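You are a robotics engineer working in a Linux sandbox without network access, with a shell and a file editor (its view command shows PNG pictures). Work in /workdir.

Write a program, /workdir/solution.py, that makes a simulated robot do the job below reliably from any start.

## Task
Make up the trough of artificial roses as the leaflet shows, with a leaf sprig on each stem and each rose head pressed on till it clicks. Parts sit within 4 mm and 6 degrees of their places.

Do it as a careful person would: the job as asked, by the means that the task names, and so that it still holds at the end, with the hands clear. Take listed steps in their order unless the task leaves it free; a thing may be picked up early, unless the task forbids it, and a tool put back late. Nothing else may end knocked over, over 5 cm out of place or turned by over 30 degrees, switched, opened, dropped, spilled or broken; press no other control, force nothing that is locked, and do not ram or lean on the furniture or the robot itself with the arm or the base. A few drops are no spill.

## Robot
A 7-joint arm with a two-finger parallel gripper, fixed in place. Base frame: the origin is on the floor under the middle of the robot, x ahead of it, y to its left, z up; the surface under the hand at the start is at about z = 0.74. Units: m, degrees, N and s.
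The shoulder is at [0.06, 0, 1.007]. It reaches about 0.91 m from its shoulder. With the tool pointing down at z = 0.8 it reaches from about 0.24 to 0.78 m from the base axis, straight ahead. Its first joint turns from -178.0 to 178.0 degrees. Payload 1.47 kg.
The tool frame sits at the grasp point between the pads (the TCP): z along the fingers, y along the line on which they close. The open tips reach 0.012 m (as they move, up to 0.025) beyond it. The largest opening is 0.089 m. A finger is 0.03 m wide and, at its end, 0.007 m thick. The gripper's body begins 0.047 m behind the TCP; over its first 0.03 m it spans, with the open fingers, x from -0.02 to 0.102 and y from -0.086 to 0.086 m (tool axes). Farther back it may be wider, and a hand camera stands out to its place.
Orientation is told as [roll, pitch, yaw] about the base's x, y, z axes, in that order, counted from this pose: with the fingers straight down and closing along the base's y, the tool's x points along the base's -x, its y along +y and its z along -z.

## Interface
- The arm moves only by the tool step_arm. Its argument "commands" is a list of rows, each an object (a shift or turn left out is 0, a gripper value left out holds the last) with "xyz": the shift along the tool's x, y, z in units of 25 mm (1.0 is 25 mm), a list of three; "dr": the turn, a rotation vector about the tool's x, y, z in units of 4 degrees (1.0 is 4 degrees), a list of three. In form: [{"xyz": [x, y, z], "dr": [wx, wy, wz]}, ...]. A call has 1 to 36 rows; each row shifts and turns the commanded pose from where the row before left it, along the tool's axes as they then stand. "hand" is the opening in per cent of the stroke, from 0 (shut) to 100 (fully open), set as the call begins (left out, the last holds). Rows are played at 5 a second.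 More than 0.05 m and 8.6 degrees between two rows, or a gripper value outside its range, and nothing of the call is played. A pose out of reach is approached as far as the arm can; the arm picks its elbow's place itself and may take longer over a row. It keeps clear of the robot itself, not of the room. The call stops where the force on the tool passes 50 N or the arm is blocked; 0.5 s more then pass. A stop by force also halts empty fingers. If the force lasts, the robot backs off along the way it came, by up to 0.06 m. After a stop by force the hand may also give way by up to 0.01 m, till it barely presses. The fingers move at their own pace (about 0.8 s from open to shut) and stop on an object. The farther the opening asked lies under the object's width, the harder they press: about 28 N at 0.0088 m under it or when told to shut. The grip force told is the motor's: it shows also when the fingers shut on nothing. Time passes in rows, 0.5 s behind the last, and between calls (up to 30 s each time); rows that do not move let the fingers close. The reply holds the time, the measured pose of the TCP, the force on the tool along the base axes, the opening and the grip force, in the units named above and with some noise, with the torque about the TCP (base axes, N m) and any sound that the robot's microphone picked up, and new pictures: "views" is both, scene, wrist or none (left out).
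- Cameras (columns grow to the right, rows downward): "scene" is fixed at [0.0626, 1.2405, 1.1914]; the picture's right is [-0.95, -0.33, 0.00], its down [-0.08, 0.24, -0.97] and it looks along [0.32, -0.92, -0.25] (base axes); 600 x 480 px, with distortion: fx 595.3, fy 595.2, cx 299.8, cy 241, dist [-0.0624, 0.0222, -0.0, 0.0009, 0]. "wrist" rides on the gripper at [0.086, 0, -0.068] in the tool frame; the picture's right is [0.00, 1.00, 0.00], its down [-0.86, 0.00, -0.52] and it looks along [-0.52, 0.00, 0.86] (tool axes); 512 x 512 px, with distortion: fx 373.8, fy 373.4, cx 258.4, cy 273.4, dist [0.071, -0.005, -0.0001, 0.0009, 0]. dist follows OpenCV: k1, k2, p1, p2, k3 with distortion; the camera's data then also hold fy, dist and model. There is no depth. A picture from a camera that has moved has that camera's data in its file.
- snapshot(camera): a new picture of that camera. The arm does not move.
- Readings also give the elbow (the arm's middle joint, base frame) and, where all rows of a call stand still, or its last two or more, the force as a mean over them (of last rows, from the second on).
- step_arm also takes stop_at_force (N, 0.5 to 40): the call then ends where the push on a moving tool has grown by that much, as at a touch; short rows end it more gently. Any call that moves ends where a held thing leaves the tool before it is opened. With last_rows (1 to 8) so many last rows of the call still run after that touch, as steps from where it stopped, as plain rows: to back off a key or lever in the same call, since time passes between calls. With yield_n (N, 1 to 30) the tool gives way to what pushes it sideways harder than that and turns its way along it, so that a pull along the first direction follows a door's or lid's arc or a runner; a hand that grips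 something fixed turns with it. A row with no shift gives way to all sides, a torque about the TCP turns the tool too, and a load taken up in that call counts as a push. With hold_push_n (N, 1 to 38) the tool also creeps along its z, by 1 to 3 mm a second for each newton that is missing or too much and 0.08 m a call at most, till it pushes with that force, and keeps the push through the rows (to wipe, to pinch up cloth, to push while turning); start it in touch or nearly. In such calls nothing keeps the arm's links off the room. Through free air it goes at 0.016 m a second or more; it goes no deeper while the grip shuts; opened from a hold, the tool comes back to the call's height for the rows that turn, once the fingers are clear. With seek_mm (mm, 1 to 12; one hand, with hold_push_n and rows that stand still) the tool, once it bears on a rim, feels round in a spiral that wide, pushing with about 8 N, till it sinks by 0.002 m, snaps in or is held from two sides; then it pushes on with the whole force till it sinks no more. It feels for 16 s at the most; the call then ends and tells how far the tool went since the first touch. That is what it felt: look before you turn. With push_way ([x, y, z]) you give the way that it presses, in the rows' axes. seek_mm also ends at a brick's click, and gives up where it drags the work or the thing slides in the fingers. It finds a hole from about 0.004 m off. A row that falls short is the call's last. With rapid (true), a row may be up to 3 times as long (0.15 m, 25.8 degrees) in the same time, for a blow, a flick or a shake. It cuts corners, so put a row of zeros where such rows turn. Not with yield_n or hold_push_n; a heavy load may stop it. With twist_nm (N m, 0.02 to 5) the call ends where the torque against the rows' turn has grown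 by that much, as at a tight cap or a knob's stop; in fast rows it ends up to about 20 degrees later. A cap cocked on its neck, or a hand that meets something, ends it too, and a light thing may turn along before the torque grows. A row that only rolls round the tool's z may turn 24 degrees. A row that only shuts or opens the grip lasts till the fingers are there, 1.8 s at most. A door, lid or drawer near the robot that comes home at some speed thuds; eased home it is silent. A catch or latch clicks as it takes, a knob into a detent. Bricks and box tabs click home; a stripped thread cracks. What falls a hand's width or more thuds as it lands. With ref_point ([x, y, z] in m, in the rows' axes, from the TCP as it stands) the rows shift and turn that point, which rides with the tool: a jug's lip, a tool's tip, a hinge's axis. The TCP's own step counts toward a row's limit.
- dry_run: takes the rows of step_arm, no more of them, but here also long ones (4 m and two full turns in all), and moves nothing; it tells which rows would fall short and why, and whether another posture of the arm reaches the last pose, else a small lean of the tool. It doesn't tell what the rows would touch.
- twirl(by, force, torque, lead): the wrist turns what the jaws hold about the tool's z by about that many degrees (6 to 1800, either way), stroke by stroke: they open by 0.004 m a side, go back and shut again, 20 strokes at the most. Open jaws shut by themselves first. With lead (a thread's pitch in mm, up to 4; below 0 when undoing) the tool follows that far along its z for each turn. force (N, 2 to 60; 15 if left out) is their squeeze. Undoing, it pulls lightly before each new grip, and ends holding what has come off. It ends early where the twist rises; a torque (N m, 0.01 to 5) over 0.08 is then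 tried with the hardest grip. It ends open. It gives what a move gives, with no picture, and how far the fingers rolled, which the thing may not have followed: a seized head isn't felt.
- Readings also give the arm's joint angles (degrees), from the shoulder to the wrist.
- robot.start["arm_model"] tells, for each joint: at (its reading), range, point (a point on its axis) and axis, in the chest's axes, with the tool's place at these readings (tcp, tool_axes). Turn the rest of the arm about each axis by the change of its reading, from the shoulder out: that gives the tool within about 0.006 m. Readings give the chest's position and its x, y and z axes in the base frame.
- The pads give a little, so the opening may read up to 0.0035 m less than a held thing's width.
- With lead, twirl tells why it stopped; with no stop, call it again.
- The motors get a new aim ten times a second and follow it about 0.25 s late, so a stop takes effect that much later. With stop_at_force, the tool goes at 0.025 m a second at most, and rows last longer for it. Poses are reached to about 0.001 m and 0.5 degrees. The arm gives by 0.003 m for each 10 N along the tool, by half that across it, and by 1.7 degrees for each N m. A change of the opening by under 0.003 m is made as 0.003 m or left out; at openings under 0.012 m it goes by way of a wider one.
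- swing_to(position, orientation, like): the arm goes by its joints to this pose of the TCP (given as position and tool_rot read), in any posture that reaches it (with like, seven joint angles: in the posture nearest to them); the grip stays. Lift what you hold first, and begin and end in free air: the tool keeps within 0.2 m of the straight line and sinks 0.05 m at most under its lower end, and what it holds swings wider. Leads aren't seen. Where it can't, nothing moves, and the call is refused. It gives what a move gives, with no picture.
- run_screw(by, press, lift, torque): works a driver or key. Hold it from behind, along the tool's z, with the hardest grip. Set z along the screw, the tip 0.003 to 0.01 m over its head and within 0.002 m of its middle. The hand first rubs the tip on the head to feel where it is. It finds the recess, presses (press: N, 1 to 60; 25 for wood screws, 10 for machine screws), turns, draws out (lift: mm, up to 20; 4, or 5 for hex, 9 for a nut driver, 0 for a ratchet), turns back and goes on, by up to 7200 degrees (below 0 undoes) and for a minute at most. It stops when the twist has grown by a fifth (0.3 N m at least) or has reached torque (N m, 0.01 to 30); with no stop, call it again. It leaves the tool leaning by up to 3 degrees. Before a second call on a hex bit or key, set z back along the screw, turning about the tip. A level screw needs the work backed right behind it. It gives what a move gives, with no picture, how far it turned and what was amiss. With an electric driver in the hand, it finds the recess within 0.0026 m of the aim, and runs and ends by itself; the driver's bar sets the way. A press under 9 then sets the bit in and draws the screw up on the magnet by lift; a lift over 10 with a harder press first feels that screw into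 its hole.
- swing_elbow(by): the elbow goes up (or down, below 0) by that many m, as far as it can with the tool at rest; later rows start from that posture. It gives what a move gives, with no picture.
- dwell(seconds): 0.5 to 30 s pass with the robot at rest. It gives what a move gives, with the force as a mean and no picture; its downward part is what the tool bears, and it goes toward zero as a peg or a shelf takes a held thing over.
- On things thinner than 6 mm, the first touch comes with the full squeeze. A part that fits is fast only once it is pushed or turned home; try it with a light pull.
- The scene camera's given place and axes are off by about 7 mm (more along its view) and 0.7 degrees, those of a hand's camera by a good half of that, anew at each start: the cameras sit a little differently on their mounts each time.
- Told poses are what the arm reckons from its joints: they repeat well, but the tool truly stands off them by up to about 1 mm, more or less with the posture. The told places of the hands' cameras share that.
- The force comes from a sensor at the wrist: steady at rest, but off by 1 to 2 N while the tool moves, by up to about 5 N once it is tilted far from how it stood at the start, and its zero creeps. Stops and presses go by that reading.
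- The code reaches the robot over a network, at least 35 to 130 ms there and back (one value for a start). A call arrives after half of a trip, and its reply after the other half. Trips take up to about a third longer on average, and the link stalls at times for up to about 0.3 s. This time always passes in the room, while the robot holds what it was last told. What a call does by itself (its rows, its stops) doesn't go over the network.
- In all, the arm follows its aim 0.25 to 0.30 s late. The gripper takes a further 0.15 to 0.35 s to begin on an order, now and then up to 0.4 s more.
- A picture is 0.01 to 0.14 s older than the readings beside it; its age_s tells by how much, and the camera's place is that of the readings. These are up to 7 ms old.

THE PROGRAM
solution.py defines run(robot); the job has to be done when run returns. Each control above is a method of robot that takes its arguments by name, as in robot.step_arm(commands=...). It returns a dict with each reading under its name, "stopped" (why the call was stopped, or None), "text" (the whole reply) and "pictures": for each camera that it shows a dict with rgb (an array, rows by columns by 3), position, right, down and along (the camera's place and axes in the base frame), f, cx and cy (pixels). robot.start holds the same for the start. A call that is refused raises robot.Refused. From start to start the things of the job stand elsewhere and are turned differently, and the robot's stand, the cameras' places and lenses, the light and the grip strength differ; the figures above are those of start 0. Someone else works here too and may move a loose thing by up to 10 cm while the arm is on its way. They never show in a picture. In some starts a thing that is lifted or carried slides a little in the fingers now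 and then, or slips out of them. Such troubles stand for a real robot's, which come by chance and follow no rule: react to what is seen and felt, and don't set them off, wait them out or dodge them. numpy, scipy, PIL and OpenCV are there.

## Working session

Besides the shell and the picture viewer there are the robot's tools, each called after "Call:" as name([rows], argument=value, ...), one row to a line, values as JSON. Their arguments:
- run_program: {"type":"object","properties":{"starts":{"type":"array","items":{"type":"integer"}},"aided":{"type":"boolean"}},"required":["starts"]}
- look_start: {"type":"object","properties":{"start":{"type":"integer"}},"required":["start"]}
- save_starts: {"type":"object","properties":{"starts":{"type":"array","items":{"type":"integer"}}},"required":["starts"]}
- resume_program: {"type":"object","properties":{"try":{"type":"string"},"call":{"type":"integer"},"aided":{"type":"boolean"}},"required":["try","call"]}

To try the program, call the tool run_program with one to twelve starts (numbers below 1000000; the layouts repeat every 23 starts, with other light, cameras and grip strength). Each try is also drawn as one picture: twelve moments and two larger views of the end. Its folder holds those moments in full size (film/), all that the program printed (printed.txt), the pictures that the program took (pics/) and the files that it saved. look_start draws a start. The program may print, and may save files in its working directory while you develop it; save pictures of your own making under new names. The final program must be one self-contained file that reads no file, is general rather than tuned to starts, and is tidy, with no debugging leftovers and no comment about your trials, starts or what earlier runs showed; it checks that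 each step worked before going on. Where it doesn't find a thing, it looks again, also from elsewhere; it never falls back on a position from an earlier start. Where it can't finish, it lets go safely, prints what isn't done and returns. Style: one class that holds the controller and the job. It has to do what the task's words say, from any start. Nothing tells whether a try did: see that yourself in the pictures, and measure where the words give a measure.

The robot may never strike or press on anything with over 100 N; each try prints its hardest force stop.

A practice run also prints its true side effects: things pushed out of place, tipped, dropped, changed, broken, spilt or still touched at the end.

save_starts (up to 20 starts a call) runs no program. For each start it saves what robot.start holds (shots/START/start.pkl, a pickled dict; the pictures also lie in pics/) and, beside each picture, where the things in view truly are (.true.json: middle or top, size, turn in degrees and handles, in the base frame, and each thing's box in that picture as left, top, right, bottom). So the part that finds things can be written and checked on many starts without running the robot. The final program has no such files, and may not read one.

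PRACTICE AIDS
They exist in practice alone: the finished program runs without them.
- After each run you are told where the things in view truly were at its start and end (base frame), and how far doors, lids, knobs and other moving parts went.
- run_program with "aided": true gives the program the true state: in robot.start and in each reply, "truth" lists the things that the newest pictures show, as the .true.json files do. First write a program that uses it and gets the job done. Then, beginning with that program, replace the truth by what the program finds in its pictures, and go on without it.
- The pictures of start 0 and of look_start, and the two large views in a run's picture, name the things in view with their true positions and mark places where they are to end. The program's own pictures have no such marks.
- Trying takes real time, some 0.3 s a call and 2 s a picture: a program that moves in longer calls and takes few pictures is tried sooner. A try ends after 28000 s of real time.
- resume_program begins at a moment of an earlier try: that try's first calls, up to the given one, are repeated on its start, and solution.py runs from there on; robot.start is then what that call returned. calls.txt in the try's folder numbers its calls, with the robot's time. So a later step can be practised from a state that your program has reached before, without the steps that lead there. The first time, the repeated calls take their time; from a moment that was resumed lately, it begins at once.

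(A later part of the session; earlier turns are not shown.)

```bash
cd /workdir/dev; cat src/80_job.py
```

```text
    # ---------------------------------------------------------------- taking a part

    def choose(self, kind, socket):
        """The plan for the loose part that is easiest to bring to that socket, if need be by way of the table."""
        variant = LEAFLET[kind][socket]
        wanted = sum(other == variant and not self.part_at(kind, k) for k, other in enumerate(LEAFLET[kind]))
        parts = [part for part in self.loose if (part.kind, part.variant) == (kind, variant)]
        parts = sorted(parts, key=lambda part: -part.borne)[:wanted]
        if not parts:
            raise RuntimeError(f"no {variant} {kind} is in sight")
        plans = [plan for plan in (self.plan(part, self.goal_for(kind, socket)) for part in parts) if plan]
        if min([plan.cost for plan in plans] + [np.inf]) > 10:
            plans += [plan for plan in (self.plan(part, self.resting_places(part)) for part in parts) if plan]
        if not plans:
            raise RuntimeError(f"the {variant} {kind} can't be gripped where it lies")
        return min(plans, key=lambda plan: plan.cost)

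    def examine(self, part, views):
        """Sets the part's pose from close views. Returns False if it proves to be another part or to lie otherwise."""
        flip = pose(at=UP * part.length) @ pose(turn([1, 0, 0], 180))
        guesses = [moved(part, part.frame)]
        if part.kind == "stem" and part.socket is None:
            guesses += [new_part("stem", variant, part.frame, part.floor) for variant in STEM_LENGTHS if variant != part.variant]
        if part.kind != "head" and part.floor == TABLE:
            guesses += [moved(guess, guess.frame @ flip) for guess in guesses]
        if part.kind == "head" and part.socket is None:
            guesses += filter(None, [self.head_about(views, middle(part))])
        best = self.best_of(guesses, views, 0.03)
        if best.borne < (0.66 if part.socket is None else 0.45):
            raise RuntimeError(f"the {part.name} is no longer where it was")
        if part.kind == "head" and part.socket is None:
            best = new_part("head", self.colour_of(best, views) or part.variant, best.frame, borne=best.borne)
        same = best.name == part.name and gap(best.frame, part.frame)[1] < 15
        vars(part).update(vars(best))
        return same

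    def reach_for(self, plan):
        """Brings the open hand before the plan's part and looks closely. Returns whether the plan still stands."""
        part = plan.part
        self.watch()
        self.grip(OPENINGS[part.kind])
        self.travel(drawn_back(part.frame @ plan.grip), plan.q)
        same = self.examine(part, self.look_around(apply(part.frame @ plan.grip, 0.02 * UP)))
        return same and np.isfinite(self.pick_costs(part, plan.grip[None])[0][0])

    def still_there(self, part):
        """Whether the part shows between the open fingers as it should."""
        seen = moved(part, part.frame)
        borne = self.fit(seen, [self.look()], (0.002, 0.002, 0.001, 0.01, 0.01, 0.05))
        return borne > 0.4 and np.linalg.norm(middle(seen) - middle(part)) < 0.004

    def take(self, plan):
        """Goes in and shuts the fingers on the plan's part."""
        part, target = plan.part, plan.part.frame @ plan.grip
        self.watch()
        self.return_to(drawn_back(target))
        self.way_out = self.aim
        close = drawn_back(target, 0.012)
        if self.play(between(self.aim, close, 10) + between(close, target, 7), stop_at_force=5) and gap(self.tool, target)[0] > 0.0025:
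            raise RuntimeError(f"something is in the fingers' way to the {part.name}")
        if part.kind != "stem" and part.socket is None and not self.still_there(part):
            raise RuntimeError(f"the {part.name} has moved away from the fingers")
        self.grip(0)
        if abs(self.width - WIDTHS[part.kind]) > 0.002 + 0.06 * WIDTHS[part.kind]:
            raise RuntimeError(f"the fingers did not close on the {part.name}")
        own = inverse(self.tool) @ part.frame
        height = inverse(own)[2, 3]
        squared = axes(own[:3, 2] * [1, 0, 1], own[:3, 0] if part.kind == "sprig" else np.cross(own[:3, 2], [0, 1, 0]))
        frame = pose(squared, apply(own, height * UP) * [1, 0, 1] - squared[:, 2] * height)
        self.held = moved(part, frame, floor=-1.0, socket=None, gripped=frame, first_seen=None, misses=0)
        self.loose, self.placed = ([other for other in parts if other is not part] for parts in (self.loose, self.placed))
        if part.kind == "head":
            self.feel_held([self.look()])

    def fit_held(self, views):
        """Sets where the held part sits between the fingers, from these views in the tool's frame.

        No head's petals match the model closely, so for a head only the change since the grip counts.
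        """
        held = self.held
        anchor = pose(axes(held.gripped[:3, 2], held.frame[:3, 0]), held.gripped[:3, 3])
        pivot = pose(axes(anchor[:3, 2], np.cross([0, 1, 0], anchor[:3, 2])), apply(anchor, UP * apply(inverse(anchor), 0.012 * UP)[2]))
        spread, freedom, slides = SLIDES[held.kind]
        guesses = []
        for slide in (0, *slides):
            there = nudged(pivot, np.eye(6)[freedom] * slide)
            guess = moved(held, there @ inverse(pivot) @ anchor)
            guess.borne = self.fit(guess, views, spread, there, (0.006, 0.004, 0.003, 0.002, 0.0012, 0.0012))
            guesses.append(guess)
        guesses[0].evidence += 4 * len(views)
        best = max(guesses, key=lambda guess: guess.evidence)
        if best.borne > 0.35:
            held.first_seen = best.frame if held.first_seen is None else held.first_seen
            held.frame = best.frame @ inverse(held.first_seen) @ anchor if held.kind == "head" else best.frame
            held.borne = best.borne

    def collar_shift(self, views):
        """How far along the held stem its collar clearly shows from where it should; 0 if it does not."""
        stem = self.held
        found = [(5 * len(views), 0.0)]
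        for by in np.arange(-0.03, 0.013, 0.003):
            collar = moved(stem, stem.frame @ pose(at=UP * by), pieces=stem.pieces[1:])
            self.fit(collar, views, (0.0003, 0.0003, 0.002, 0.001, 0.001, 0.001), reaches=(0.002, 0.0012, 0.0008))
            shift = apply(inverse(stem.frame), collar.frame[:3, 3])[2]
            found.append((collar.evidence, shift) if abs(shift) > 0.003 else (collar.evidence + 4 * len(views), 0.0))
        return max(found)[1]

    def feel_held(self, views):
        """Follows the held part as it slides in the fingers."""
        views = [view.in_hand for view in views]
        self.fit_held(views)
        for _ in range(3 if self.held.kind == "stem" else 0):
            shift = self.collar_shift(views)
            if not shift:
                break
            self.held.gripped = self.held.gripped @ pose(at=UP * shift)
            self.fit_held(views)

    def fetch(self, kind, socket):
        """Picks up a part for that socket; one that lies awkwardly is first set down another way."""
        plan = self.choose(kind, socket)
        if self.reach_for(plan):
            self.take(plan)
            self.line(shifted(self.aim, self.lift_of(plan.part)), 0.006)
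            self.way_out = None
            self.feel_held([self.look()])
            if plan.goal.socket is None:
                self.set_down()

    # ---------------------------------------------------------------- putting a part somewhere

    def part_at(self, kind, socket):
        return next((part for part in self.placed if (part.kind, part.socket) == (kind, socket)), None)

    def goal_for(self, kind, socket):
        """Where a part of this kind is to end at that socket: its frames, one for each turn that looks the same."""
        stem = self.part_at("stem", socket) if kind != "stem" else None
        if stem:
            seat = pose(axes(stem.frame[:3, 2], self.trough[:3, 1]), apply(stem.frame, UP * (stem.length - DEPTHS[kind])))
        else:
            seat = pose(self.trough[:3, :3], self.sockets_of(self.trough)[socket] - UP * DEPTHS[kind])
        frames = np.array([seat @ pose(turn(UP, a)) for a in range(0, 360, 180 if kind == "sprig" else 15)])
        return Bag(frames=frames, costs=0.0, rise=DEPTHS[kind] + HOVER, stem=stem, socket=socket)

    def resting_places(self, part):
        """A goal on free table where the part can be set down, to be taken up again by another grip."""
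        self.watch(part)
        centre = bearing(self.trough[:3, 3] - self.shoulder)
        radii, asides = np.meshgrid(np.arange(0.36, 0.69, 0.02), np.arange(-50, 51, 2))
        spots = np.array([(self.shoulder + r * level(centre + a)) * [1, 1, 0] for r, a in zip(radii.flat, asides.flat)])
        others = spatial.cKDTree(self.obstacles.data[:, :2])
        span, girth, tilts = {"stem": (part.length / 2, 0.005, (90,)), "sprig": (0.0, 0.043, (0, 30, 50)),
                              "head": (0.0, 0.03, (0, LYING, 85, 100, 110))}[part.kind]
        points = np.vstack([points for _, points in part.pieces]) - UP * part.length / 2
        frames, costs = [], []
        for yaw in range(0, 360, 30):
            line = spots[:, None] + np.linspace(-span, span, 9)[:, None] * level(yaw)
            room = np.minimum(others.query(line[..., :2])[0], self.inland(line) - 0.035).min(1) - girth
            worth = np.where(room > 0.005, 60 * np.minimum(room, 0.05) - 5 * np.abs(radii.ravel() - 0.48), -np.inf)
            for _ in range(4):
                k = worth.argmax()
                for tilt in {side * tilt for tilt in tilts for side in (1, -1)}:
                    rot = turn(UP, yaw) @ turn([0, 1, 0], tilt)
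                    frames.append(pose(rot, spots[k] + UP * (TABLE + 0.001 - np.min(points @ rot[2]))) @ pose(at=-UP * part.length / 2))
                    costs.append(6 + abs(tilt) / 20 - worth[k])
                worth[np.linalg.norm(spots - spots[k], axis=1) < 0.07] = -np.inf
        return Bag(frames=np.array(frames), costs=np.array(costs), rise=HOVER, stem=None, socket=None)

    def carry_to(self, goal):
        """Brings the held part over the goal. Returns the number of the goal's frame that suits the grip, or None."""
        self.watch(goal.stem)
        costs, q = self.place_costs(self.held, inverse(self.held.frame), goal)
        k = np.argmin(costs + np.abs(q[:, 6] - self.q[6]) / 200)
        if np.isinf(costs[k]):
            return None
        self.watch()
        self.travel(shifted(goal.frames[k], UP * goal.rise) @ inverse(self.held.frame), q[k])
        return k

    def let_go(self):
        """Opens the fingers and draws them back. Returns the part as it was left."""
        part, self.held = moved(self.held, self.tool @ self.held.frame, floor=TABLE), None
        self.way_out = drawn_back(self.aim)
        self.grip(OPENINGS[part.kind])
        self.line(self.way_out, 0.01)
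        self.way_out = None
        return part

    def set_down(self):
        """Puts the held part on a free place of the table and finds it again."""
        goal = self.resting_places(self.held)
        k = self.carry_to(goal)
        if k is None:
            raise RuntimeError(f"the {self.held.name} can't be set down")
        self.feel_held([self.look()])
        self.way_out, rest = self.aim, goal.frames[k] @ inverse(self.held.frame)
        if not self.play(between(self.aim, rest, 12) + between(rest, shifted(rest, -0.015 * UP), 15), stop_at_force=3):
            raise RuntimeError(f"the {self.held.name} finds nothing to rest on")
        part = self.let_go()
        self.loose.append(part)
        self.watch()
        views = self.look_around(middle(part))
        found = self.head_about(views, middle(part)) if part.kind == "head" else self.best_of([part], views)
        if not found or found.borne < 0.7:
            raise RuntimeError(f"the {part.name} did not stay as it was set down")
        self.loose[-1] = found

    def refit_stem(self, stem, views):
        """Sets how the stem leans in its socket. Returns how well the views bear it out."""
        socket = self.sockets_of(self.trough)[stem.socket]
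        stem.frame = pose(stem.frame[:3, :3], socket - stem.frame[:3, 2] * DEPTHS["stem"])
        spread = (0.0005, 0.0005, 0.0003, 0.015, 0.015, 0.001)
        return self.fit(stem, views, spread, pose(at=socket), (0.005, 0.003, 0.002, 0.0012, 0.0012))

    def held_from(self, seat):
        """Where the held part's foot is, in the seat's frame."""
        return apply(inverse(seat) @ self.tool, self.held.frame[:3, 3])

    def slide_down(self, seat, height):
        """Lowers the held part from this height along the seat's axis till it bears. Returns how far above the seat it is then."""
        sinks = np.r_[np.arange(0.001, 0.0125, 0.001), np.arange(0.015, height - 0.004, 0.004)]
        sinks = np.r_[sinks[sinks < height - 0.0045], height + np.arange(-0.004, 0.0065, 0.001)]
        self.play([shifted(self.aim, -sink * seat[:3, 2]) for sink in sinks], stop_at_force=3)
        return self.held_from(seat)[2]

    def thread(self, seat):
        """Slides the held part into or onto its seat, or feels a little way round for the hole. Returns whether it went."""
        held, depth = self.held, DEPTHS[self.held.kind]
        over = lambda height, aside=0.0: shifted(seat, aside + seat[:3, 2] * (depth + height)) @ inverse(held.frame)
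        self.watch()
        self.return_to(over(HOVER))
        self.way_out = self.aim
        sideways = self.aim[:3, 1]
        narrow = 2.4 if held.kind == "stem" else 1.4
        steps = sorted(((x, y) for x in range(-5, 6) for y in range(-2, 3)), key=lambda step: np.hypot(step[0], narrow * step[1]))
        for x, y in [steps[0], *steps[1 + held.misses:][:4]]:
            self.feel_held([self.look()])
            self.settle(over(0.006, 0.0018 * (x * np.cross(sideways, seat[:3, 2]) + y * sideways)))
            short = self.slide_down(seat, depth + 0.006)
            if -0.005 < short < {"stem": 0.022, "sprig": 0.012, "head": 0.007}[held.kind]:
                return True
            self.line(shifted(self.aim, seat[:3, 2] * (depth + 0.01 - short)), 0.006)
        held.misses += 4
        if held.misses % 24 == 0:
            raise RuntimeError(f"the {held.name} does not go on")
        return False

    def press(self, socket):
        """Pushes the head down its stem till it clicks, keeping the hand over it as the arm gives. Returns the hardest push."""
        stem = self.part_at("stem", socket).frame[:3, :3]
        self.clicked, before, touch, push = False, self.force, self.tool[:3, 3], 0.0
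        for _ in range(24):
            off, push = (self.tool[:3, 3] - touch) @ stem, max(push, (self.force - before) @ stem[:, 2])
            if self.clicked or push > FIRM_PUSH or off[2] < -0.008:
                break
            self.play([shifted(self.aim, stem @ [-0.6 * off[0], -0.6 * off[1], -0.0013])])
        if self.clicked:
            self.fastened.add(socket)
        return push

    def drive_home(self, socket, seat):
        """Presses a head on, sets the part straight over its socket, lets go and looks how it sits."""
        kind = self.held.kind
        if kind == "head":
            push = self.press(socket)
            if socket not in self.fastened:
                self.feel_held([self.look()])
                if push < FIRM_PUSH / 2 or np.linalg.norm(self.held_from(seat) * [1, 1, 0.6]) > 0.005:
                    self.held.misses += 12
                    raise RuntimeError(f"the {self.held.name} is not on its stem")
        foot = apply(self.tool, self.held.frame[:3, 3]) + 0.0003 * UP
        if kind == "head":
            foot[:2] = self.sockets_of(self.trough)[socket, :2]
        straight = pose(axes(seat[:3, 2] if kind == "sprig" else UP, seat[:3, 0]), foot) @ inverse(self.held.frame)
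        self.play(between(self.aim, straight, int(gap(self.aim, straight)[1] / 3) + 2))
        part = self.let_go()
        part.socket, part.floor = socket, FOAM
        self.placed.append(part)
        self.watch()
        if not self.confirm(part, self.look_around(apply(part.frame, UP * max(part.length - 0.03, 0.01)))):
            self.placed.pop()
            raise RuntimeError(f"the {part.name} is not to be seen at its place")

    def place(self, socket):
        """Fits the held part at that socket, or sets it down, to be gripped anew, if it does not go with this grip."""
        kind = self.held.kind
        goal = self.goal_for(kind, socket)
        k = self.carry_to(goal) if self.held.misses < (48 if kind == "stem" else 12) else None
        if k is None:
            self.set_down()
            return
        views = self.look_around(apply(goal.frames[k], UP * DEPTHS[kind]))
        looks_down = self.tool[2, 2] < -0.7
        if not self.fit_trough(views) and looks_down and not goal.stem:
            raise RuntimeError("the trough is no longer where it was")
        if goal.stem and self.refit_stem(goal.stem, views) < 0.35:
            raise RuntimeError("the stem is no longer where it was")
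        self.feel_held(views[-2:])
        seat = self.goal_for(kind, socket).frames[k]
        if self.thread(seat):
            self.drive_home(socket, seat)

    # ---------------------------------------------------------------- checking and mending

    def confirm(self, part, views):
        """Sets a placed part's pose from the views, if they show it."""
        seen = moved(part, part.frame)
        seen.borne = self.fit(seen, views, (0.003, 0.003, 0.005, 0.03, 0.03, 0.15))
        if seen.borne > 0.45:
            part.frame, part.borne = seen.frame, seen.borne
        return seen.borne > 0.45

    def in_place(self, part):
        """Whether a placed part is down on its seat and, if it is a sprig, has its leaves across the trough."""
        seat = self.goal_for(part.kind, part.socket).frames[0]
        turned = abs(wrap(bearing(part.frame[:3, 0]) - bearing(seat[:3, 0]), 180)) if part.kind == "sprig" else 0.0
        return abs(part.frame[2, 3] - seat[2, 3]) < 0.0045 and turned < (4.5 if self.part_at("head", part.socket) else 2.5)

    def done(self, kind, socket):
        """Whether a part of this kind sits at that socket as the leaflet shows."""
        part = self.part_at(kind, socket)
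        return part is not None and (socket in self.fastened if kind == "head" else self.in_place(part))

    def find_seated(self, views, kind, socket):
        """Counts this place of the trough as taken if a part shows there, however it got there, and else as free."""
        self.placed = [part for part in self.placed if (part.kind, part.socket) != (kind, socket)]
        seat = self.goal_for(kind, socket).frames[0]
        part = self.best_of([new_part(kind, LEAFLET[kind][socket], seat @ pose(turn(UP, a)), FOAM)
                             for a in range(0, 180, 15 if kind == "sprig" else 180)], views, 0)
        if part.borne > 0.58 and gap(part.frame, seat)[0] < 0.008:
            part.socket = socket
            self.placed.append(part)

    def push_on(self, head):
        """Presses a head that sits loose on its stem home with the shut fingertips."""
        tip = self.knuckle(0.0)[1] + 0.061
        tools = np.array([pose(axes(-UP, level(a)), apply(head.frame, UP * (head.length + tip + HOVER))) for a in range(0, 360, 15)])
        self.watch()
        costs, q = self.judge(tools, [-UP * HOVER / 2], 0.0)
        if np.isinf(costs.min()):
            raise RuntimeError(f"the {head.name} can't be reached from above")
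        self.grip(0)
        above = tools[costs.argmin()]
        self.travel(above, q[costs.argmin()])
        self.play(between(self.aim, shifted(above, -UP * (HOVER + 0.008)), 25), stop_at_force=3)
        firm = self.press(head.socket) > FIRM_PUSH
        self.line(above, 0.006)
        self.grip(OPENINGS["head"])
        if firm and self.confirm(head, self.look_around(middle(head))) and self.in_place(head):
            self.fastened.add(head.socket)
        if head.socket not in self.fastened:
            raise RuntimeError(f"the {head.name} does not click")

    def mend(self, part):
        """Brings a placed part home: a head by a push, another part by taking hold of it once more."""
        if part.kind == "head":
            self.push_on(part)
            return
        goal = self.goal_for(part.kind, part.socket)
        goal.rise = 0.0
        plan = self.plan(part, goal)
        if plan is None:
            raise RuntimeError(f"the {part.name} can't be gripped where it sits")
        if self.reach_for(plan) and not self.done(part.kind, part.socket):
            self.take(plan)
            seat = min(goal.frames, key=lambda frame: gap(frame, self.tool @ self.held.frame)[1])
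            self.slide_down(seat, max(self.held_from(seat)[2], 0.004))
            self.drive_home(part.socket, seat)

    def review(self):
        """Looks the trough over from above, which leaves the hand clear of it."""
        views = self.look_at_trough()
        for part in self.placed:
            if part.kind != "stem":
                self.confirm(part, views)

    # ---------------------------------------------------------------- the job

    def back_off(self):
        """After a setback: takes the hand out of whatever it was in."""
        way_out, self.way_out = self.way_out, None
        if way_out is not None:
            if not self.held:
                self.grip(max(self.width + 0.006, self.opening))
            self.play(between(self.aim, way_out, int(gap(self.aim, way_out)[0] / 0.008) + 2))

    def attempt(self, step, *arguments):
        """Takes a step of the job. Returns False after a setback, which calls for a new survey."""
        try:
            self.back_off()
            step(*arguments)
            return True
        except self.robot.Refused as refusal:
            trouble, self.aim = f"a move was refused: {refusal}", self.tool
        except (RuntimeError, ValueError) as setback:
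            trouble = str(setback)
        print(f"setback: {trouble}")
        self.setbacks.append(trouble)
        self.stale = True
        return False

    def take_stock(self, kind, socket):
        """Finds all things anew; if parts are missing, it looks a second time, from other places."""
        needed = Counter((kind, variant) for kind in LEAFLET for variant in LEAFLET[kind])
        for again in (False, True):
            views = self.survey()
            if not self.part_at(NEXT[kind], socket):
                self.find_seated(views, kind, socket)
            self.map_out(views, self.loose if again else ())
            if not needed - Counter((part.kind, part.variant) for part in self.loose + self.placed):
                break

    def advance(self, kind, socket):
        """Does whatever comes next for this place of the trough."""
        if self.stale:
            if self.held:
                self.follow_trough(self.look_at_trough())
            else:
                self.take_stock(kind, socket)
            self.stale = False
        elif self.held:
            self.place(socket)
        elif self.part_at(kind, socket):
            self.mend(self.part_at(kind, socket))
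        else:
            self.fetch(kind, socket)

    def put_away(self):
        """Lowers the held part till it bears on something, and lets go."""
        drop = apply(self.tool, self.balls_of(self.held)[:, :3])[:, 2].min() - TABLE
        self.play(between(self.aim, shifted(self.aim, -UP * drop), int(abs(drop) / 0.005) + 1), stop_at_force=3)
        self.let_go()
        self.stale = True

    def fill(self, kind, socket):
        """Gets a part of this kind to sit at that socket; gives up, with an empty hand, when setbacks pile up or recur."""
        self.setbacks.clear()
        for _ in range(50):
            if self.done(kind, socket) or len(self.setbacks) > 7 or 3 in Counter(self.setbacks).values():
                break
            self.attempt(self.advance, kind, socket)
        for step in (self.set_down, self.put_away):
            if self.held:
                self.attempt(step)

    def run(self):
        steps = [(kind, socket) for kind in LEAFLET for socket in (0, 4, 1, 3, 2)]
        self.attempt(self.line, shifted(self.aim, UP * max(0.0, 1.12 - self.aim[2, 3])))
        for _ in range(2):
            for kind, socket in steps:
                if kind == "stem" or self.part_at("stem" if kind == "sprig" else "sprig", socket):
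                    self.fill(kind, socket)
            if self.trough is not None and not self.attempt(self.review):
                self.attempt(self.review)
            if all(self.done(*step) for step in steps):
                print("the trough is made up")
                return
        for kind, socket in steps:
            if not self.done(kind, socket):
                print(f"not done: the {LEAFLET[kind][socket]} {kind} at socket {socket + 1}")


def run(robot):
    RoseTrough(robot).run()
```

```bash
cd /workdir/dev; cat src/30_cam.py src/40_trough.py src/50_fit.py
```

```text
    # ---------------------------------------------------------------- pictures

    @staticmethod
    def told_camera(picture):
        rot = Rotation.from_matrix(np.column_stack([picture["right"], picture["down"], picture["along"]]))
        return pose(rot.as_matrix(), picture["position"])

    def view_of(self, picture):
        """The picture with its camera, and with maps of its brightness and of the job's colours."""
        lens = np.array([[picture["f"], 0, picture["cx"]], [0, picture.get("fy", picture["f"]), picture["cy"]], [0, 0, 1.0]])
        told = self.told_camera(picture)
        return self.develop(Bag(rgb=np.asarray(picture["rgb"]), told=told, frame=told, lens=lens,
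                                dist=np.array(picture.get("dist", np.zeros(5)), float)))

    def develop(self, view):
        red, green, blue = np.moveaxis(np.log(cv2.GaussianBlur(view.rgb * self.balance, (0, 0), 0.7) + 6), 2, 0)
        ramp = lambda x, low, high: np.clip((x - low) / (high - low), 0, 1)
        plant = ramp(green - red + (green - blue) / 2, 0.19, 0.32) * ramp(green - blue, 0.14, 0.28)
        petal = ramp(red - green, 0.15, 0.4) * ramp(blue - green, 0.0, 0.12)
        maps = {"plant": plant, "petal": petal, "pale": (1 - plant) * (1 - petal), "grey": view.rgb.mean(2) / 255,
                "olive": ramp(green - blue, 0.04, 0.14) * ramp(green - red, -0.1, -0.03),
                "wood": ramp(red - green, 0.07, 0.13) * ramp(green - blue, 0.12, 0.2)}
        vars(view).update({name: np.uint8(255 * values + 0.5) for name, values in maps.items()})
        return view

    @staticmethod
    def lookup(image, uv):
        """The image's values, from 0 to 1, at these pixels."""
        return cv2.remap(image, uv, None, cv2.INTER_LINEAR, borderMode=cv2.BORDER_REPLICATE) / np.float32(255)

    def look(self):
        """A view of the room from the wrist; its in_hand is the same picture as a view of the held part, in the tool's frame."""
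        view = self.view_of(self.robot.snapshot(camera="wrist")["pictures"]["wrist"])
        view.frame = view.told @ self.camera_error
        in_hand = moved(view, self.mount @ self.camera_error, free=np.zeros(view.grey.shape, np.uint8))
        in_hand.free[4:-2, 2:-2] = 1
        for outline in self.finger_outlines(self.width):
            self.blank(in_hand, outline, 1)
        view.free, view.in_hand = in_hand.free.copy(), in_hand
        for _, points in self.held.pieces if self.held else ():
            points = apply(self.held.frame, points)
            if apply(inverse(in_hand.frame), points)[:, 2].min() > 0.01:
                self.blank(view, apply(self.tool, points), 13)
        return view

    def blank(self, view, points, rim):
        """Marks the patch of the picture that these points span, with a rim (pixels), as hidden."""
        hull = cv2.convexHull(self.pixels(view, points).astype(np.int32))
        cv2.fillConvexPoly(view.free, hull, 0)
        cv2.polylines(view.free, [hull], True, 0, rim)

    @staticmethod
    def knuckle(width):
        """The y and z of a finger's outer pivot."""
        y = width / 2 + 0.026
        return y, np.sqrt(0.055 ** 2 - (y - 0.035) ** 2) - 0.0909

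    def finger_outlines(self, width, slack=0.002):
        y, z = self.knuckle(width)
        profile = ((width / 2 - slack, z + 0.061 + slack), (width / 2 + 0.008 + slack, z + 0.061 + slack),
                   (width / 2 + 0.018 + slack, z + 0.035), (width / 2 - slack, z - 0.01), (y + 0.025, z - 0.01))
        return [[(x, side * a, b) for x in (-0.015 - slack, 0.015 + slack) for a, b in profile] for side in (-1, 1)]

    def set_balance(self, views):
        """Takes the colour cast out, so that the table is grey."""
        pixels = np.vstack([view.rgb[40:330:6, ::6].reshape(-1, 3) for view in views]).astype(np.float32) + 1
        tints = np.log(pixels / pixels[:, 1:2])
        tint = np.median(tints, 0)
        for width in (0.1, 0.05, 0.03):
            tint = tints[np.abs(tints - tint).max(1) < width].mean(0)
        self.balance = np.exp(tint.mean() - tint).astype(np.float32)
        for view in views:
            self.develop(view)

    @staticmethod
    def pixels(view, points):
        local = (np.asarray(points, float) - view.frame[:3, 3]) @ view.frame[:3, :3]
        depth = np.maximum(local[..., 2], 1e-3)
        x, y = np.clip(local[..., 0] / depth, -2, 2), np.clip(local[..., 1] / depth, -2, 2)
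        k1, k2, p1, p2, k3 = view.dist
        r2 = x * x + y * y
        bend = 1 + r2 * (k1 + r2 * (k2 + r2 * k3))
        u = x * bend + 2 * p1 * x * y + p2 * (r2 + 2 * x * x)
        v = y * bend + p1 * (r2 + 2 * y * y) + 2 * p2 * x * y
        return np.stack([view.lens[0, 0] * u + view.lens[0, 2], view.lens[1, 1] * v + view.lens[1, 2]], -1)

    @staticmethod
    def rays(view, pixels):
        flat = cv2.undistortPoints(np.array(pixels, float).reshape(-1, 1, 2), view.lens, view.dist).reshape(-1, 2)
        return unit(np.c_[flat, np.ones(len(flat))] @ view.frame[:3, :3].T).reshape(np.shape(pixels)[:-1] + (3,))

    def on_level(self, view, pixels, height):
        """Where these pixels' rays meet the level plane at that height."""
        rays, eye = self.rays(view, pixels), view.frame[:3, 3]
        return eye + rays * ((height - eye[2]) / np.minimum(rays[..., 2:], -1e-6))

    def eye_pose(self, eye, target, top):
        """The tool's frame that puts the camera at eye, aimed at target, with the picture's top toward top."""
        along = unit(target - eye)
        return pose(axes(along, np.cross(along, top)), eye) @ inverse(self.mount)

    # ---------------------------------------------------------------- the trough and the camera's mounting

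    def sample(self, view, image, points):
        """The image's values where these points show, and whether the hand and the picture's edge leave them in sight."""
        uv = self.pixels(view, points).astype(np.float32)
        count, shape = uv.size // 2, uv.shape[:-1]
        flat = np.resize(uv, (count // 256 + 1, 256, 2))
        values = self.lookup(image, flat)
        seen = cv2.remap(view.free, flat, None, cv2.INTER_NEAREST).ravel()[:count] > 0
        return values.reshape(flat.size // 2, -1)[:count].reshape(shape + image.shape[2:]), seen.reshape(shape)

    @staticmethod
    def grid(centre, half, cell):
        """A level square of points about centre; rows run along y and columns along x."""
        steps = np.arange(-round(half / cell), round(half / cell) + 1) * cell
        return centre + np.stack(np.broadcast_arrays(steps[None], steps[:, None], 0.0), -1)

    def rings_in(self, view):
        """The pale rings that show in the foam's plane."""
        cell = 0.001
        centre = self.on_level(view, [256, 230], FOAM)
        points = self.grid(centre, 0.32, cell)
        grey, seen = self.sample(view, view.grey, points)
        light, foam = np.log(grey + 0.024), self.sample(view, view.olive, points)[0]
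        r = np.hypot(*np.mgrid[-14:15, -14:15]) * cell
        band = lambda image, low, high: cv2.filter2D(image, -1, ((r >= low) & (r < high)) / np.sum((r >= low) & (r < high)))
        ring = band(light, 0.005, 0.0075)
        score = np.minimum(ring - band(light, 0.01, 0.014), 2 * (ring - band(light, 0, 0.003)))
        score *= (band(foam, 0.01, 0.014) > 0.6) & seen
        peaks = (score > 0.18) & (score == ndimage.maximum_filter(score, 21))
        return points[peaks]

    @staticmethod
    def sockets_of(trough):
        return apply(trough, [[PITCH * k, 0, 0] for k in range(-2, 3)])

    def find_trough(self, views):
        """The frame of the row of five sockets, or None."""
        rings = np.vstack([self.rings_in(view) for view in views])
        if len(rings) < 3:
            return None
        spots = np.array([(x, y, 0) for x in (-0.155, 0.155, -0.2, 0.2) for y in (-0.015, 0, 0.015)])
        best, found = 0, None
        for a in rings[np.unique(np.round(rings / 0.01), axis=0, return_index=True)[1]]:
            for b in rings[np.abs(np.linalg.norm(rings - a, axis=1) - 2 * PITCH) < 0.008][:3]:
                for middle_socket in (a, (a + b) / 2):
                    frame = pose(axes(UP, b - a), middle_socket)
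                    hits = (spatial.distance.cdist(self.sockets_of(frame), rings) < 0.008).sum(1)
                    if np.count_nonzero(hits) >= 3:
                        foam = self.share(views, "olive", apply(frame, spots)).reshape(2, -1).mean(1)
                        score = np.count_nonzero(hits) + 3 * (foam[0] - foam[1]) + 0.01 * hits.sum()
                        if score > max(best, 4.8):
                            best, found = score, frame
        return found

    def ring_centre(self, view, guess):
        """The pixel of the socket's middle, from its ring's outer edge, or None."""
        spokes = np.array([level(a) for a in range(0, 360, 10)])
        centre = np.array(guess, float)
        for reach in (0.0045, 0.003, 0.0015):
            radii = RING + np.arange(-reach, reach, 0.00025)
            points = centre + spokes[:, None] * radii[:, None]
            inner, seen = self.sample(view, view.grey, points - 0.0008 * spokes[:, None])
            outer, also = self.sample(view, view.grey, points + 0.0008 * spokes[:, None])
            plant, _ = self.sample(view, view.plant, points)
            drop = (inner - outer) / (inner + outer + 0.03)
            good = seen.all(1) & also.all(1) & (drop.max(1) > 0.08) & (plant.max(1) < 0.5)
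            if good.sum() < 22:
                return None
            edge = radii[0] + 0.00025 * self.peak(inner - outer)
            terms = np.c_[spokes[:, :2], np.ones(36)][good]
            weight = np.ones(len(terms))
            for _ in range(6):
                fit = np.linalg.lstsq(terms * weight[:, None], edge[good] * weight, rcond=None)[0]
                misfit = terms @ fit - edge[good]
                weight = 1 / np.sqrt(1 + (misfit / 0.0003) ** 2)
            centre[:2] += fit[:2]
        round_enough = np.sum(np.abs(misfit) < 0.0004) >= 20 and abs(fit[2] - RING) < 0.0008
        return self.pixels(view, centre) if round_enough else None

    @staticmethod
    def peak(rows):
        """Where each row has its top, between samples."""
        at = np.clip(rows.argmax(1), 1, rows.shape[1] - 2)
        before, top, after = (rows[np.arange(len(rows)), at + k] for k in (-1, 0, 1))
        return at + np.clip((after - before) / np.maximum(2 * (2 * top - before - after), 1e-9), -1, 1)

    def sightings(self, views, trough):
        found = [(view, k, self.ring_centre(view, socket))
                 for view in views for k, socket in enumerate(self.sockets_of(trough))]
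        return [sighting for sighting in found if sighting[2] is not None]

    def fit_trough(self, views, calibrate=False):
        """Sets the trough, and if asked how the camera really sits on the hand, by the sockets' places in these views."""
        for _ in range(2):
            sightings = self.sightings(views, self.trough)
            if len(sightings) < 3:
                return False
            spreads = np.r_[0.01, 0.01, 0.1, np.repeat([0.004, 0.008] if calibrate else [], 3)]

            def misfit(x):
                sockets = self.sockets_of(nudged(self.trough, [*x[1:3], x[0], 0, 0, x[3]]))
                if calibrate:
                    self.camera_error = nudged(np.eye(4), x[4:])
                    for view in views:
                        view.frame = view.told @ self.camera_error
                pixels = [self.pixels(view, sockets[k]) - pixel for view, k, pixel in sightings]
                return np.r_[np.ravel(pixels) / 0.4, x[1:] / spreads, (sockets[2, 2] - FOAM) / 0.0005]

            x = optimize.least_squares(misfit, np.zeros(len(spreads) + 1), loss="soft_l1", x_scale=0.001).x
            misfit(x)
            self.move_trough(nudged(self.trough, [*x[1:3], x[0], 0, 0, x[3]]))
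        return True

    def move_trough(self, frame):
        for part in self.placed:
            part.frame = frame @ inverse(self.trough) @ part.frame
        self.trough = frame

    # ---------------------------------------------------------------- fitting a part's shape to pictures

    def outline(self, view, part):
        """Points on the part's outline in this view, their outward directions in the picture and their pieces' looks."""
        eye = apply(inverse(part.frame), view.frame[:3, 3])
        hulls = []
        for looks, points in part.pieces:
            if looks == "bore" and (eye - points[0]) @ UP * (points[0, 2] - part.length / 2) <= 0:
                continue
            uv = self.pixels(view, apply(part.frame, points))
            order = cv2.convexHull(uv.astype(np.float32), returnPoints=False)[:, 0]
            sides = np.roll(uv[order], -1, 0) - uv[order]
            hulls.append(Bag(looks=looks, points=points[order], uv=uv[order], lengths=np.linalg.norm(sides, axis=1),
                             normals=unit(sides[:, ::-1] * [1, -1]), depth=np.linalg.norm(points.mean(0) - eye)))
        found = []
        for hull in hulls:
            run = np.r_[0, np.cumsum(np.minimum(hull.lengths, 2 + hull.lengths / 3))]
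            at = np.linspace(0, run[-1], int(np.clip(run[-1] / 2, 8, 70)), endpoint=False)
            side = np.searchsorted(run, at, "right") - 1
            share = ((at - run[side]) / (run[side + 1] - run[side]))[:, None]
            points = apply(part.frame, hull.points[side] * (1 - share) + np.roll(hull.points, -1, 0)[side] * share)
            uv, shown = self.pixels(view, points), points[:, 2] > part.floor - 0.004
            for other in hulls:
                hides = other.looks == hull.looks or other.depth < hull.depth
                if other is not hull and hides and "bore" not in (hull.looks, other.looks):
                    shown &= np.max(uv @ other.normals.T - np.sum(other.uv * other.normals, 1), 1) > 1
            found.append((points[shown], hull.normals[side][shown], np.full(shown.sum(), hull.looks)))
        return [np.concatenate(column) for column in zip(*found)]

    def edges(self, view, part, reach):
        """For each outline point in sight: the point, its direction, the picture's edge across it and that edge's worth."""
        points, normals, looks = self.outline(view, part)
        uv = self.pixels(view, points)
        inside = np.all((uv > 2) & (uv < np.array(view.free.shape[::-1]) - 3), 1)
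        inside[inside] = view.free[tuple(uv[inside, ::-1].round().astype(int).T)] > 0
        if inside.sum() < 6:
            return None
        points, normals, looks, uv = points[inside], normals[inside], looks[inside], uv[inside]
        scale = view.lens[0, 0] / np.linalg.norm(points.mean(0) - view.frame[:3, 3])
        span = int(np.clip(reach * scale, 2, 30)) + 1
        margin = int(np.clip(0.008 * scale, 6, 24))
        steps = np.arange(-span - 7, span + margin + 2)
        across = (uv[:, None] + normals[:, None] * steps[:, None]).astype(np.float32)
        along = lambda image: self.lookup(image, across)
        ahead = lambda rows, by: np.roll(rows, -by, 1)
        colour = along(view.rgb) * self.balance
        grey = ndimage.uniform_filter1d(colour.mean(2), 7, axis=1)
        change = ahead(colour, 1) - ahead(colour, -1)
        brighter = change.mean(2)
        contrast = np.sqrt(brighter ** 2 + 4 * change.var(2)) / (grey + 0.047)
        strength = contrast / (contrast + 0.15)
        fits = np.where(brighter > 0, 1.0, 0.0)
        for name in set(looks) - {"bore"}:
            own = along(getattr(view, name))
            beyond = ahead(own, 2)
            if name == "pale":
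                # Pale petals are no other colour than the table; their outline is the last strong edge.
                beyond = np.max([ahead(strength, by) for by in range(4, margin + 1)], 0) / (strength + 0.01)
            fits[looks == name] = (np.maximum(ahead(own, -2), ahead(own, -3)) * np.maximum(1 - 0.8 * beyond, 0))[looks == name]
        crest = (contrast >= ahead(contrast, 1)) & (contrast >= ahead(contrast, -1)) & (along(view.free) > 0)
        worth = strength * fits * crest * (np.abs(steps) <= span)
        best, rows = np.argmax(worth * np.exp(-0.7 * (steps / span) ** 2), 1).clip(1), np.arange(len(uv))
        offset = steps[best] - 1 + self.peak(contrast[rows[:, None], best[:, None] + [-1, 0, 1]])
        return Bag(view=view, points=points, normals=normals, uv=uv + normals * offset[:, None], offset=offset,
                   scale=scale, worth=np.clip(worth[rows, best] / 0.15 - 0.5, 0, 1))

    def fit(self, part, views, spread, pivot=None, reaches=(0.008, 0.005, 0.003, 0.002, 0.0012, 0.0012)):
        """Moves the part's frame onto its edges in the views; spread (m, rad) tells how freely, along the pivot's axes.

        Returns the share of the outline that the better views bear out, and sets part.evidence.
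        """
        pivot = pose(part.frame[:3, :3], middle(part)) if pivot is None else pivot
        own, twist, spread = inverse(pivot) @ part.frame, np.zeros(6), np.array(spread, float)
        for reach in reaches:
            found = [edges for edges in (self.edges(view, part, reach) for view in views) if edges]
            if not found:
                break
            rows, misses, weights, limits = [], [], [], []
            here = nudged(pivot, twist)
            for edges in found:
                arms = edges.points - here[:3, 3]
                moves = [np.broadcast_to(axis, arms.shape) for axis in here[:3, :3].T]
                moves += [np.cross(axis, arms) for axis in here[:3, :3].T]
                shifts = self.pixels(edges.view, edges.points + 1e-4 * np.array(moves)) - self.pixels(edges.view, edges.points)
                rows.append(np.sum(shifts * edges.normals, 2).T / 1e-4)
                misses.append(edges.offset)
                weights.append(edges.worth / (1 + (0.0006 * edges.scale) ** 2) / 3)
                limits.append(np.full(len(arms), 0.5 + reach * edges.scale / 3))
            rows, misses, weights, limits = map(np.concatenate, (rows, misses, weights, limits))
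            step = np.zeros(6)
            for _ in range(4):
                weight = weights / (1 + ((misses - rows @ step) / limits) ** 2)
                step = np.linalg.solve(rows.T * weight @ rows + np.diag(spread ** -2),
                                       rows.T * weight @ misses - twist / spread ** 2)
            twist += step
            part.frame = nudged(pivot, twist) @ own
        borne = [edges.worth * (np.abs(edges.offset) < 1 + 0.0007 * edges.scale) for edges in found]
        part.evidence = sum(np.sum(hits - 0.4) for hits in borne)
        shares = sorted((hits.sum() / max(len(hits), 25) for hits in borne), reverse=True)
        return float(np.mean(shares[:(len(shares) + 1) // 2])) if shares else 0.0
```

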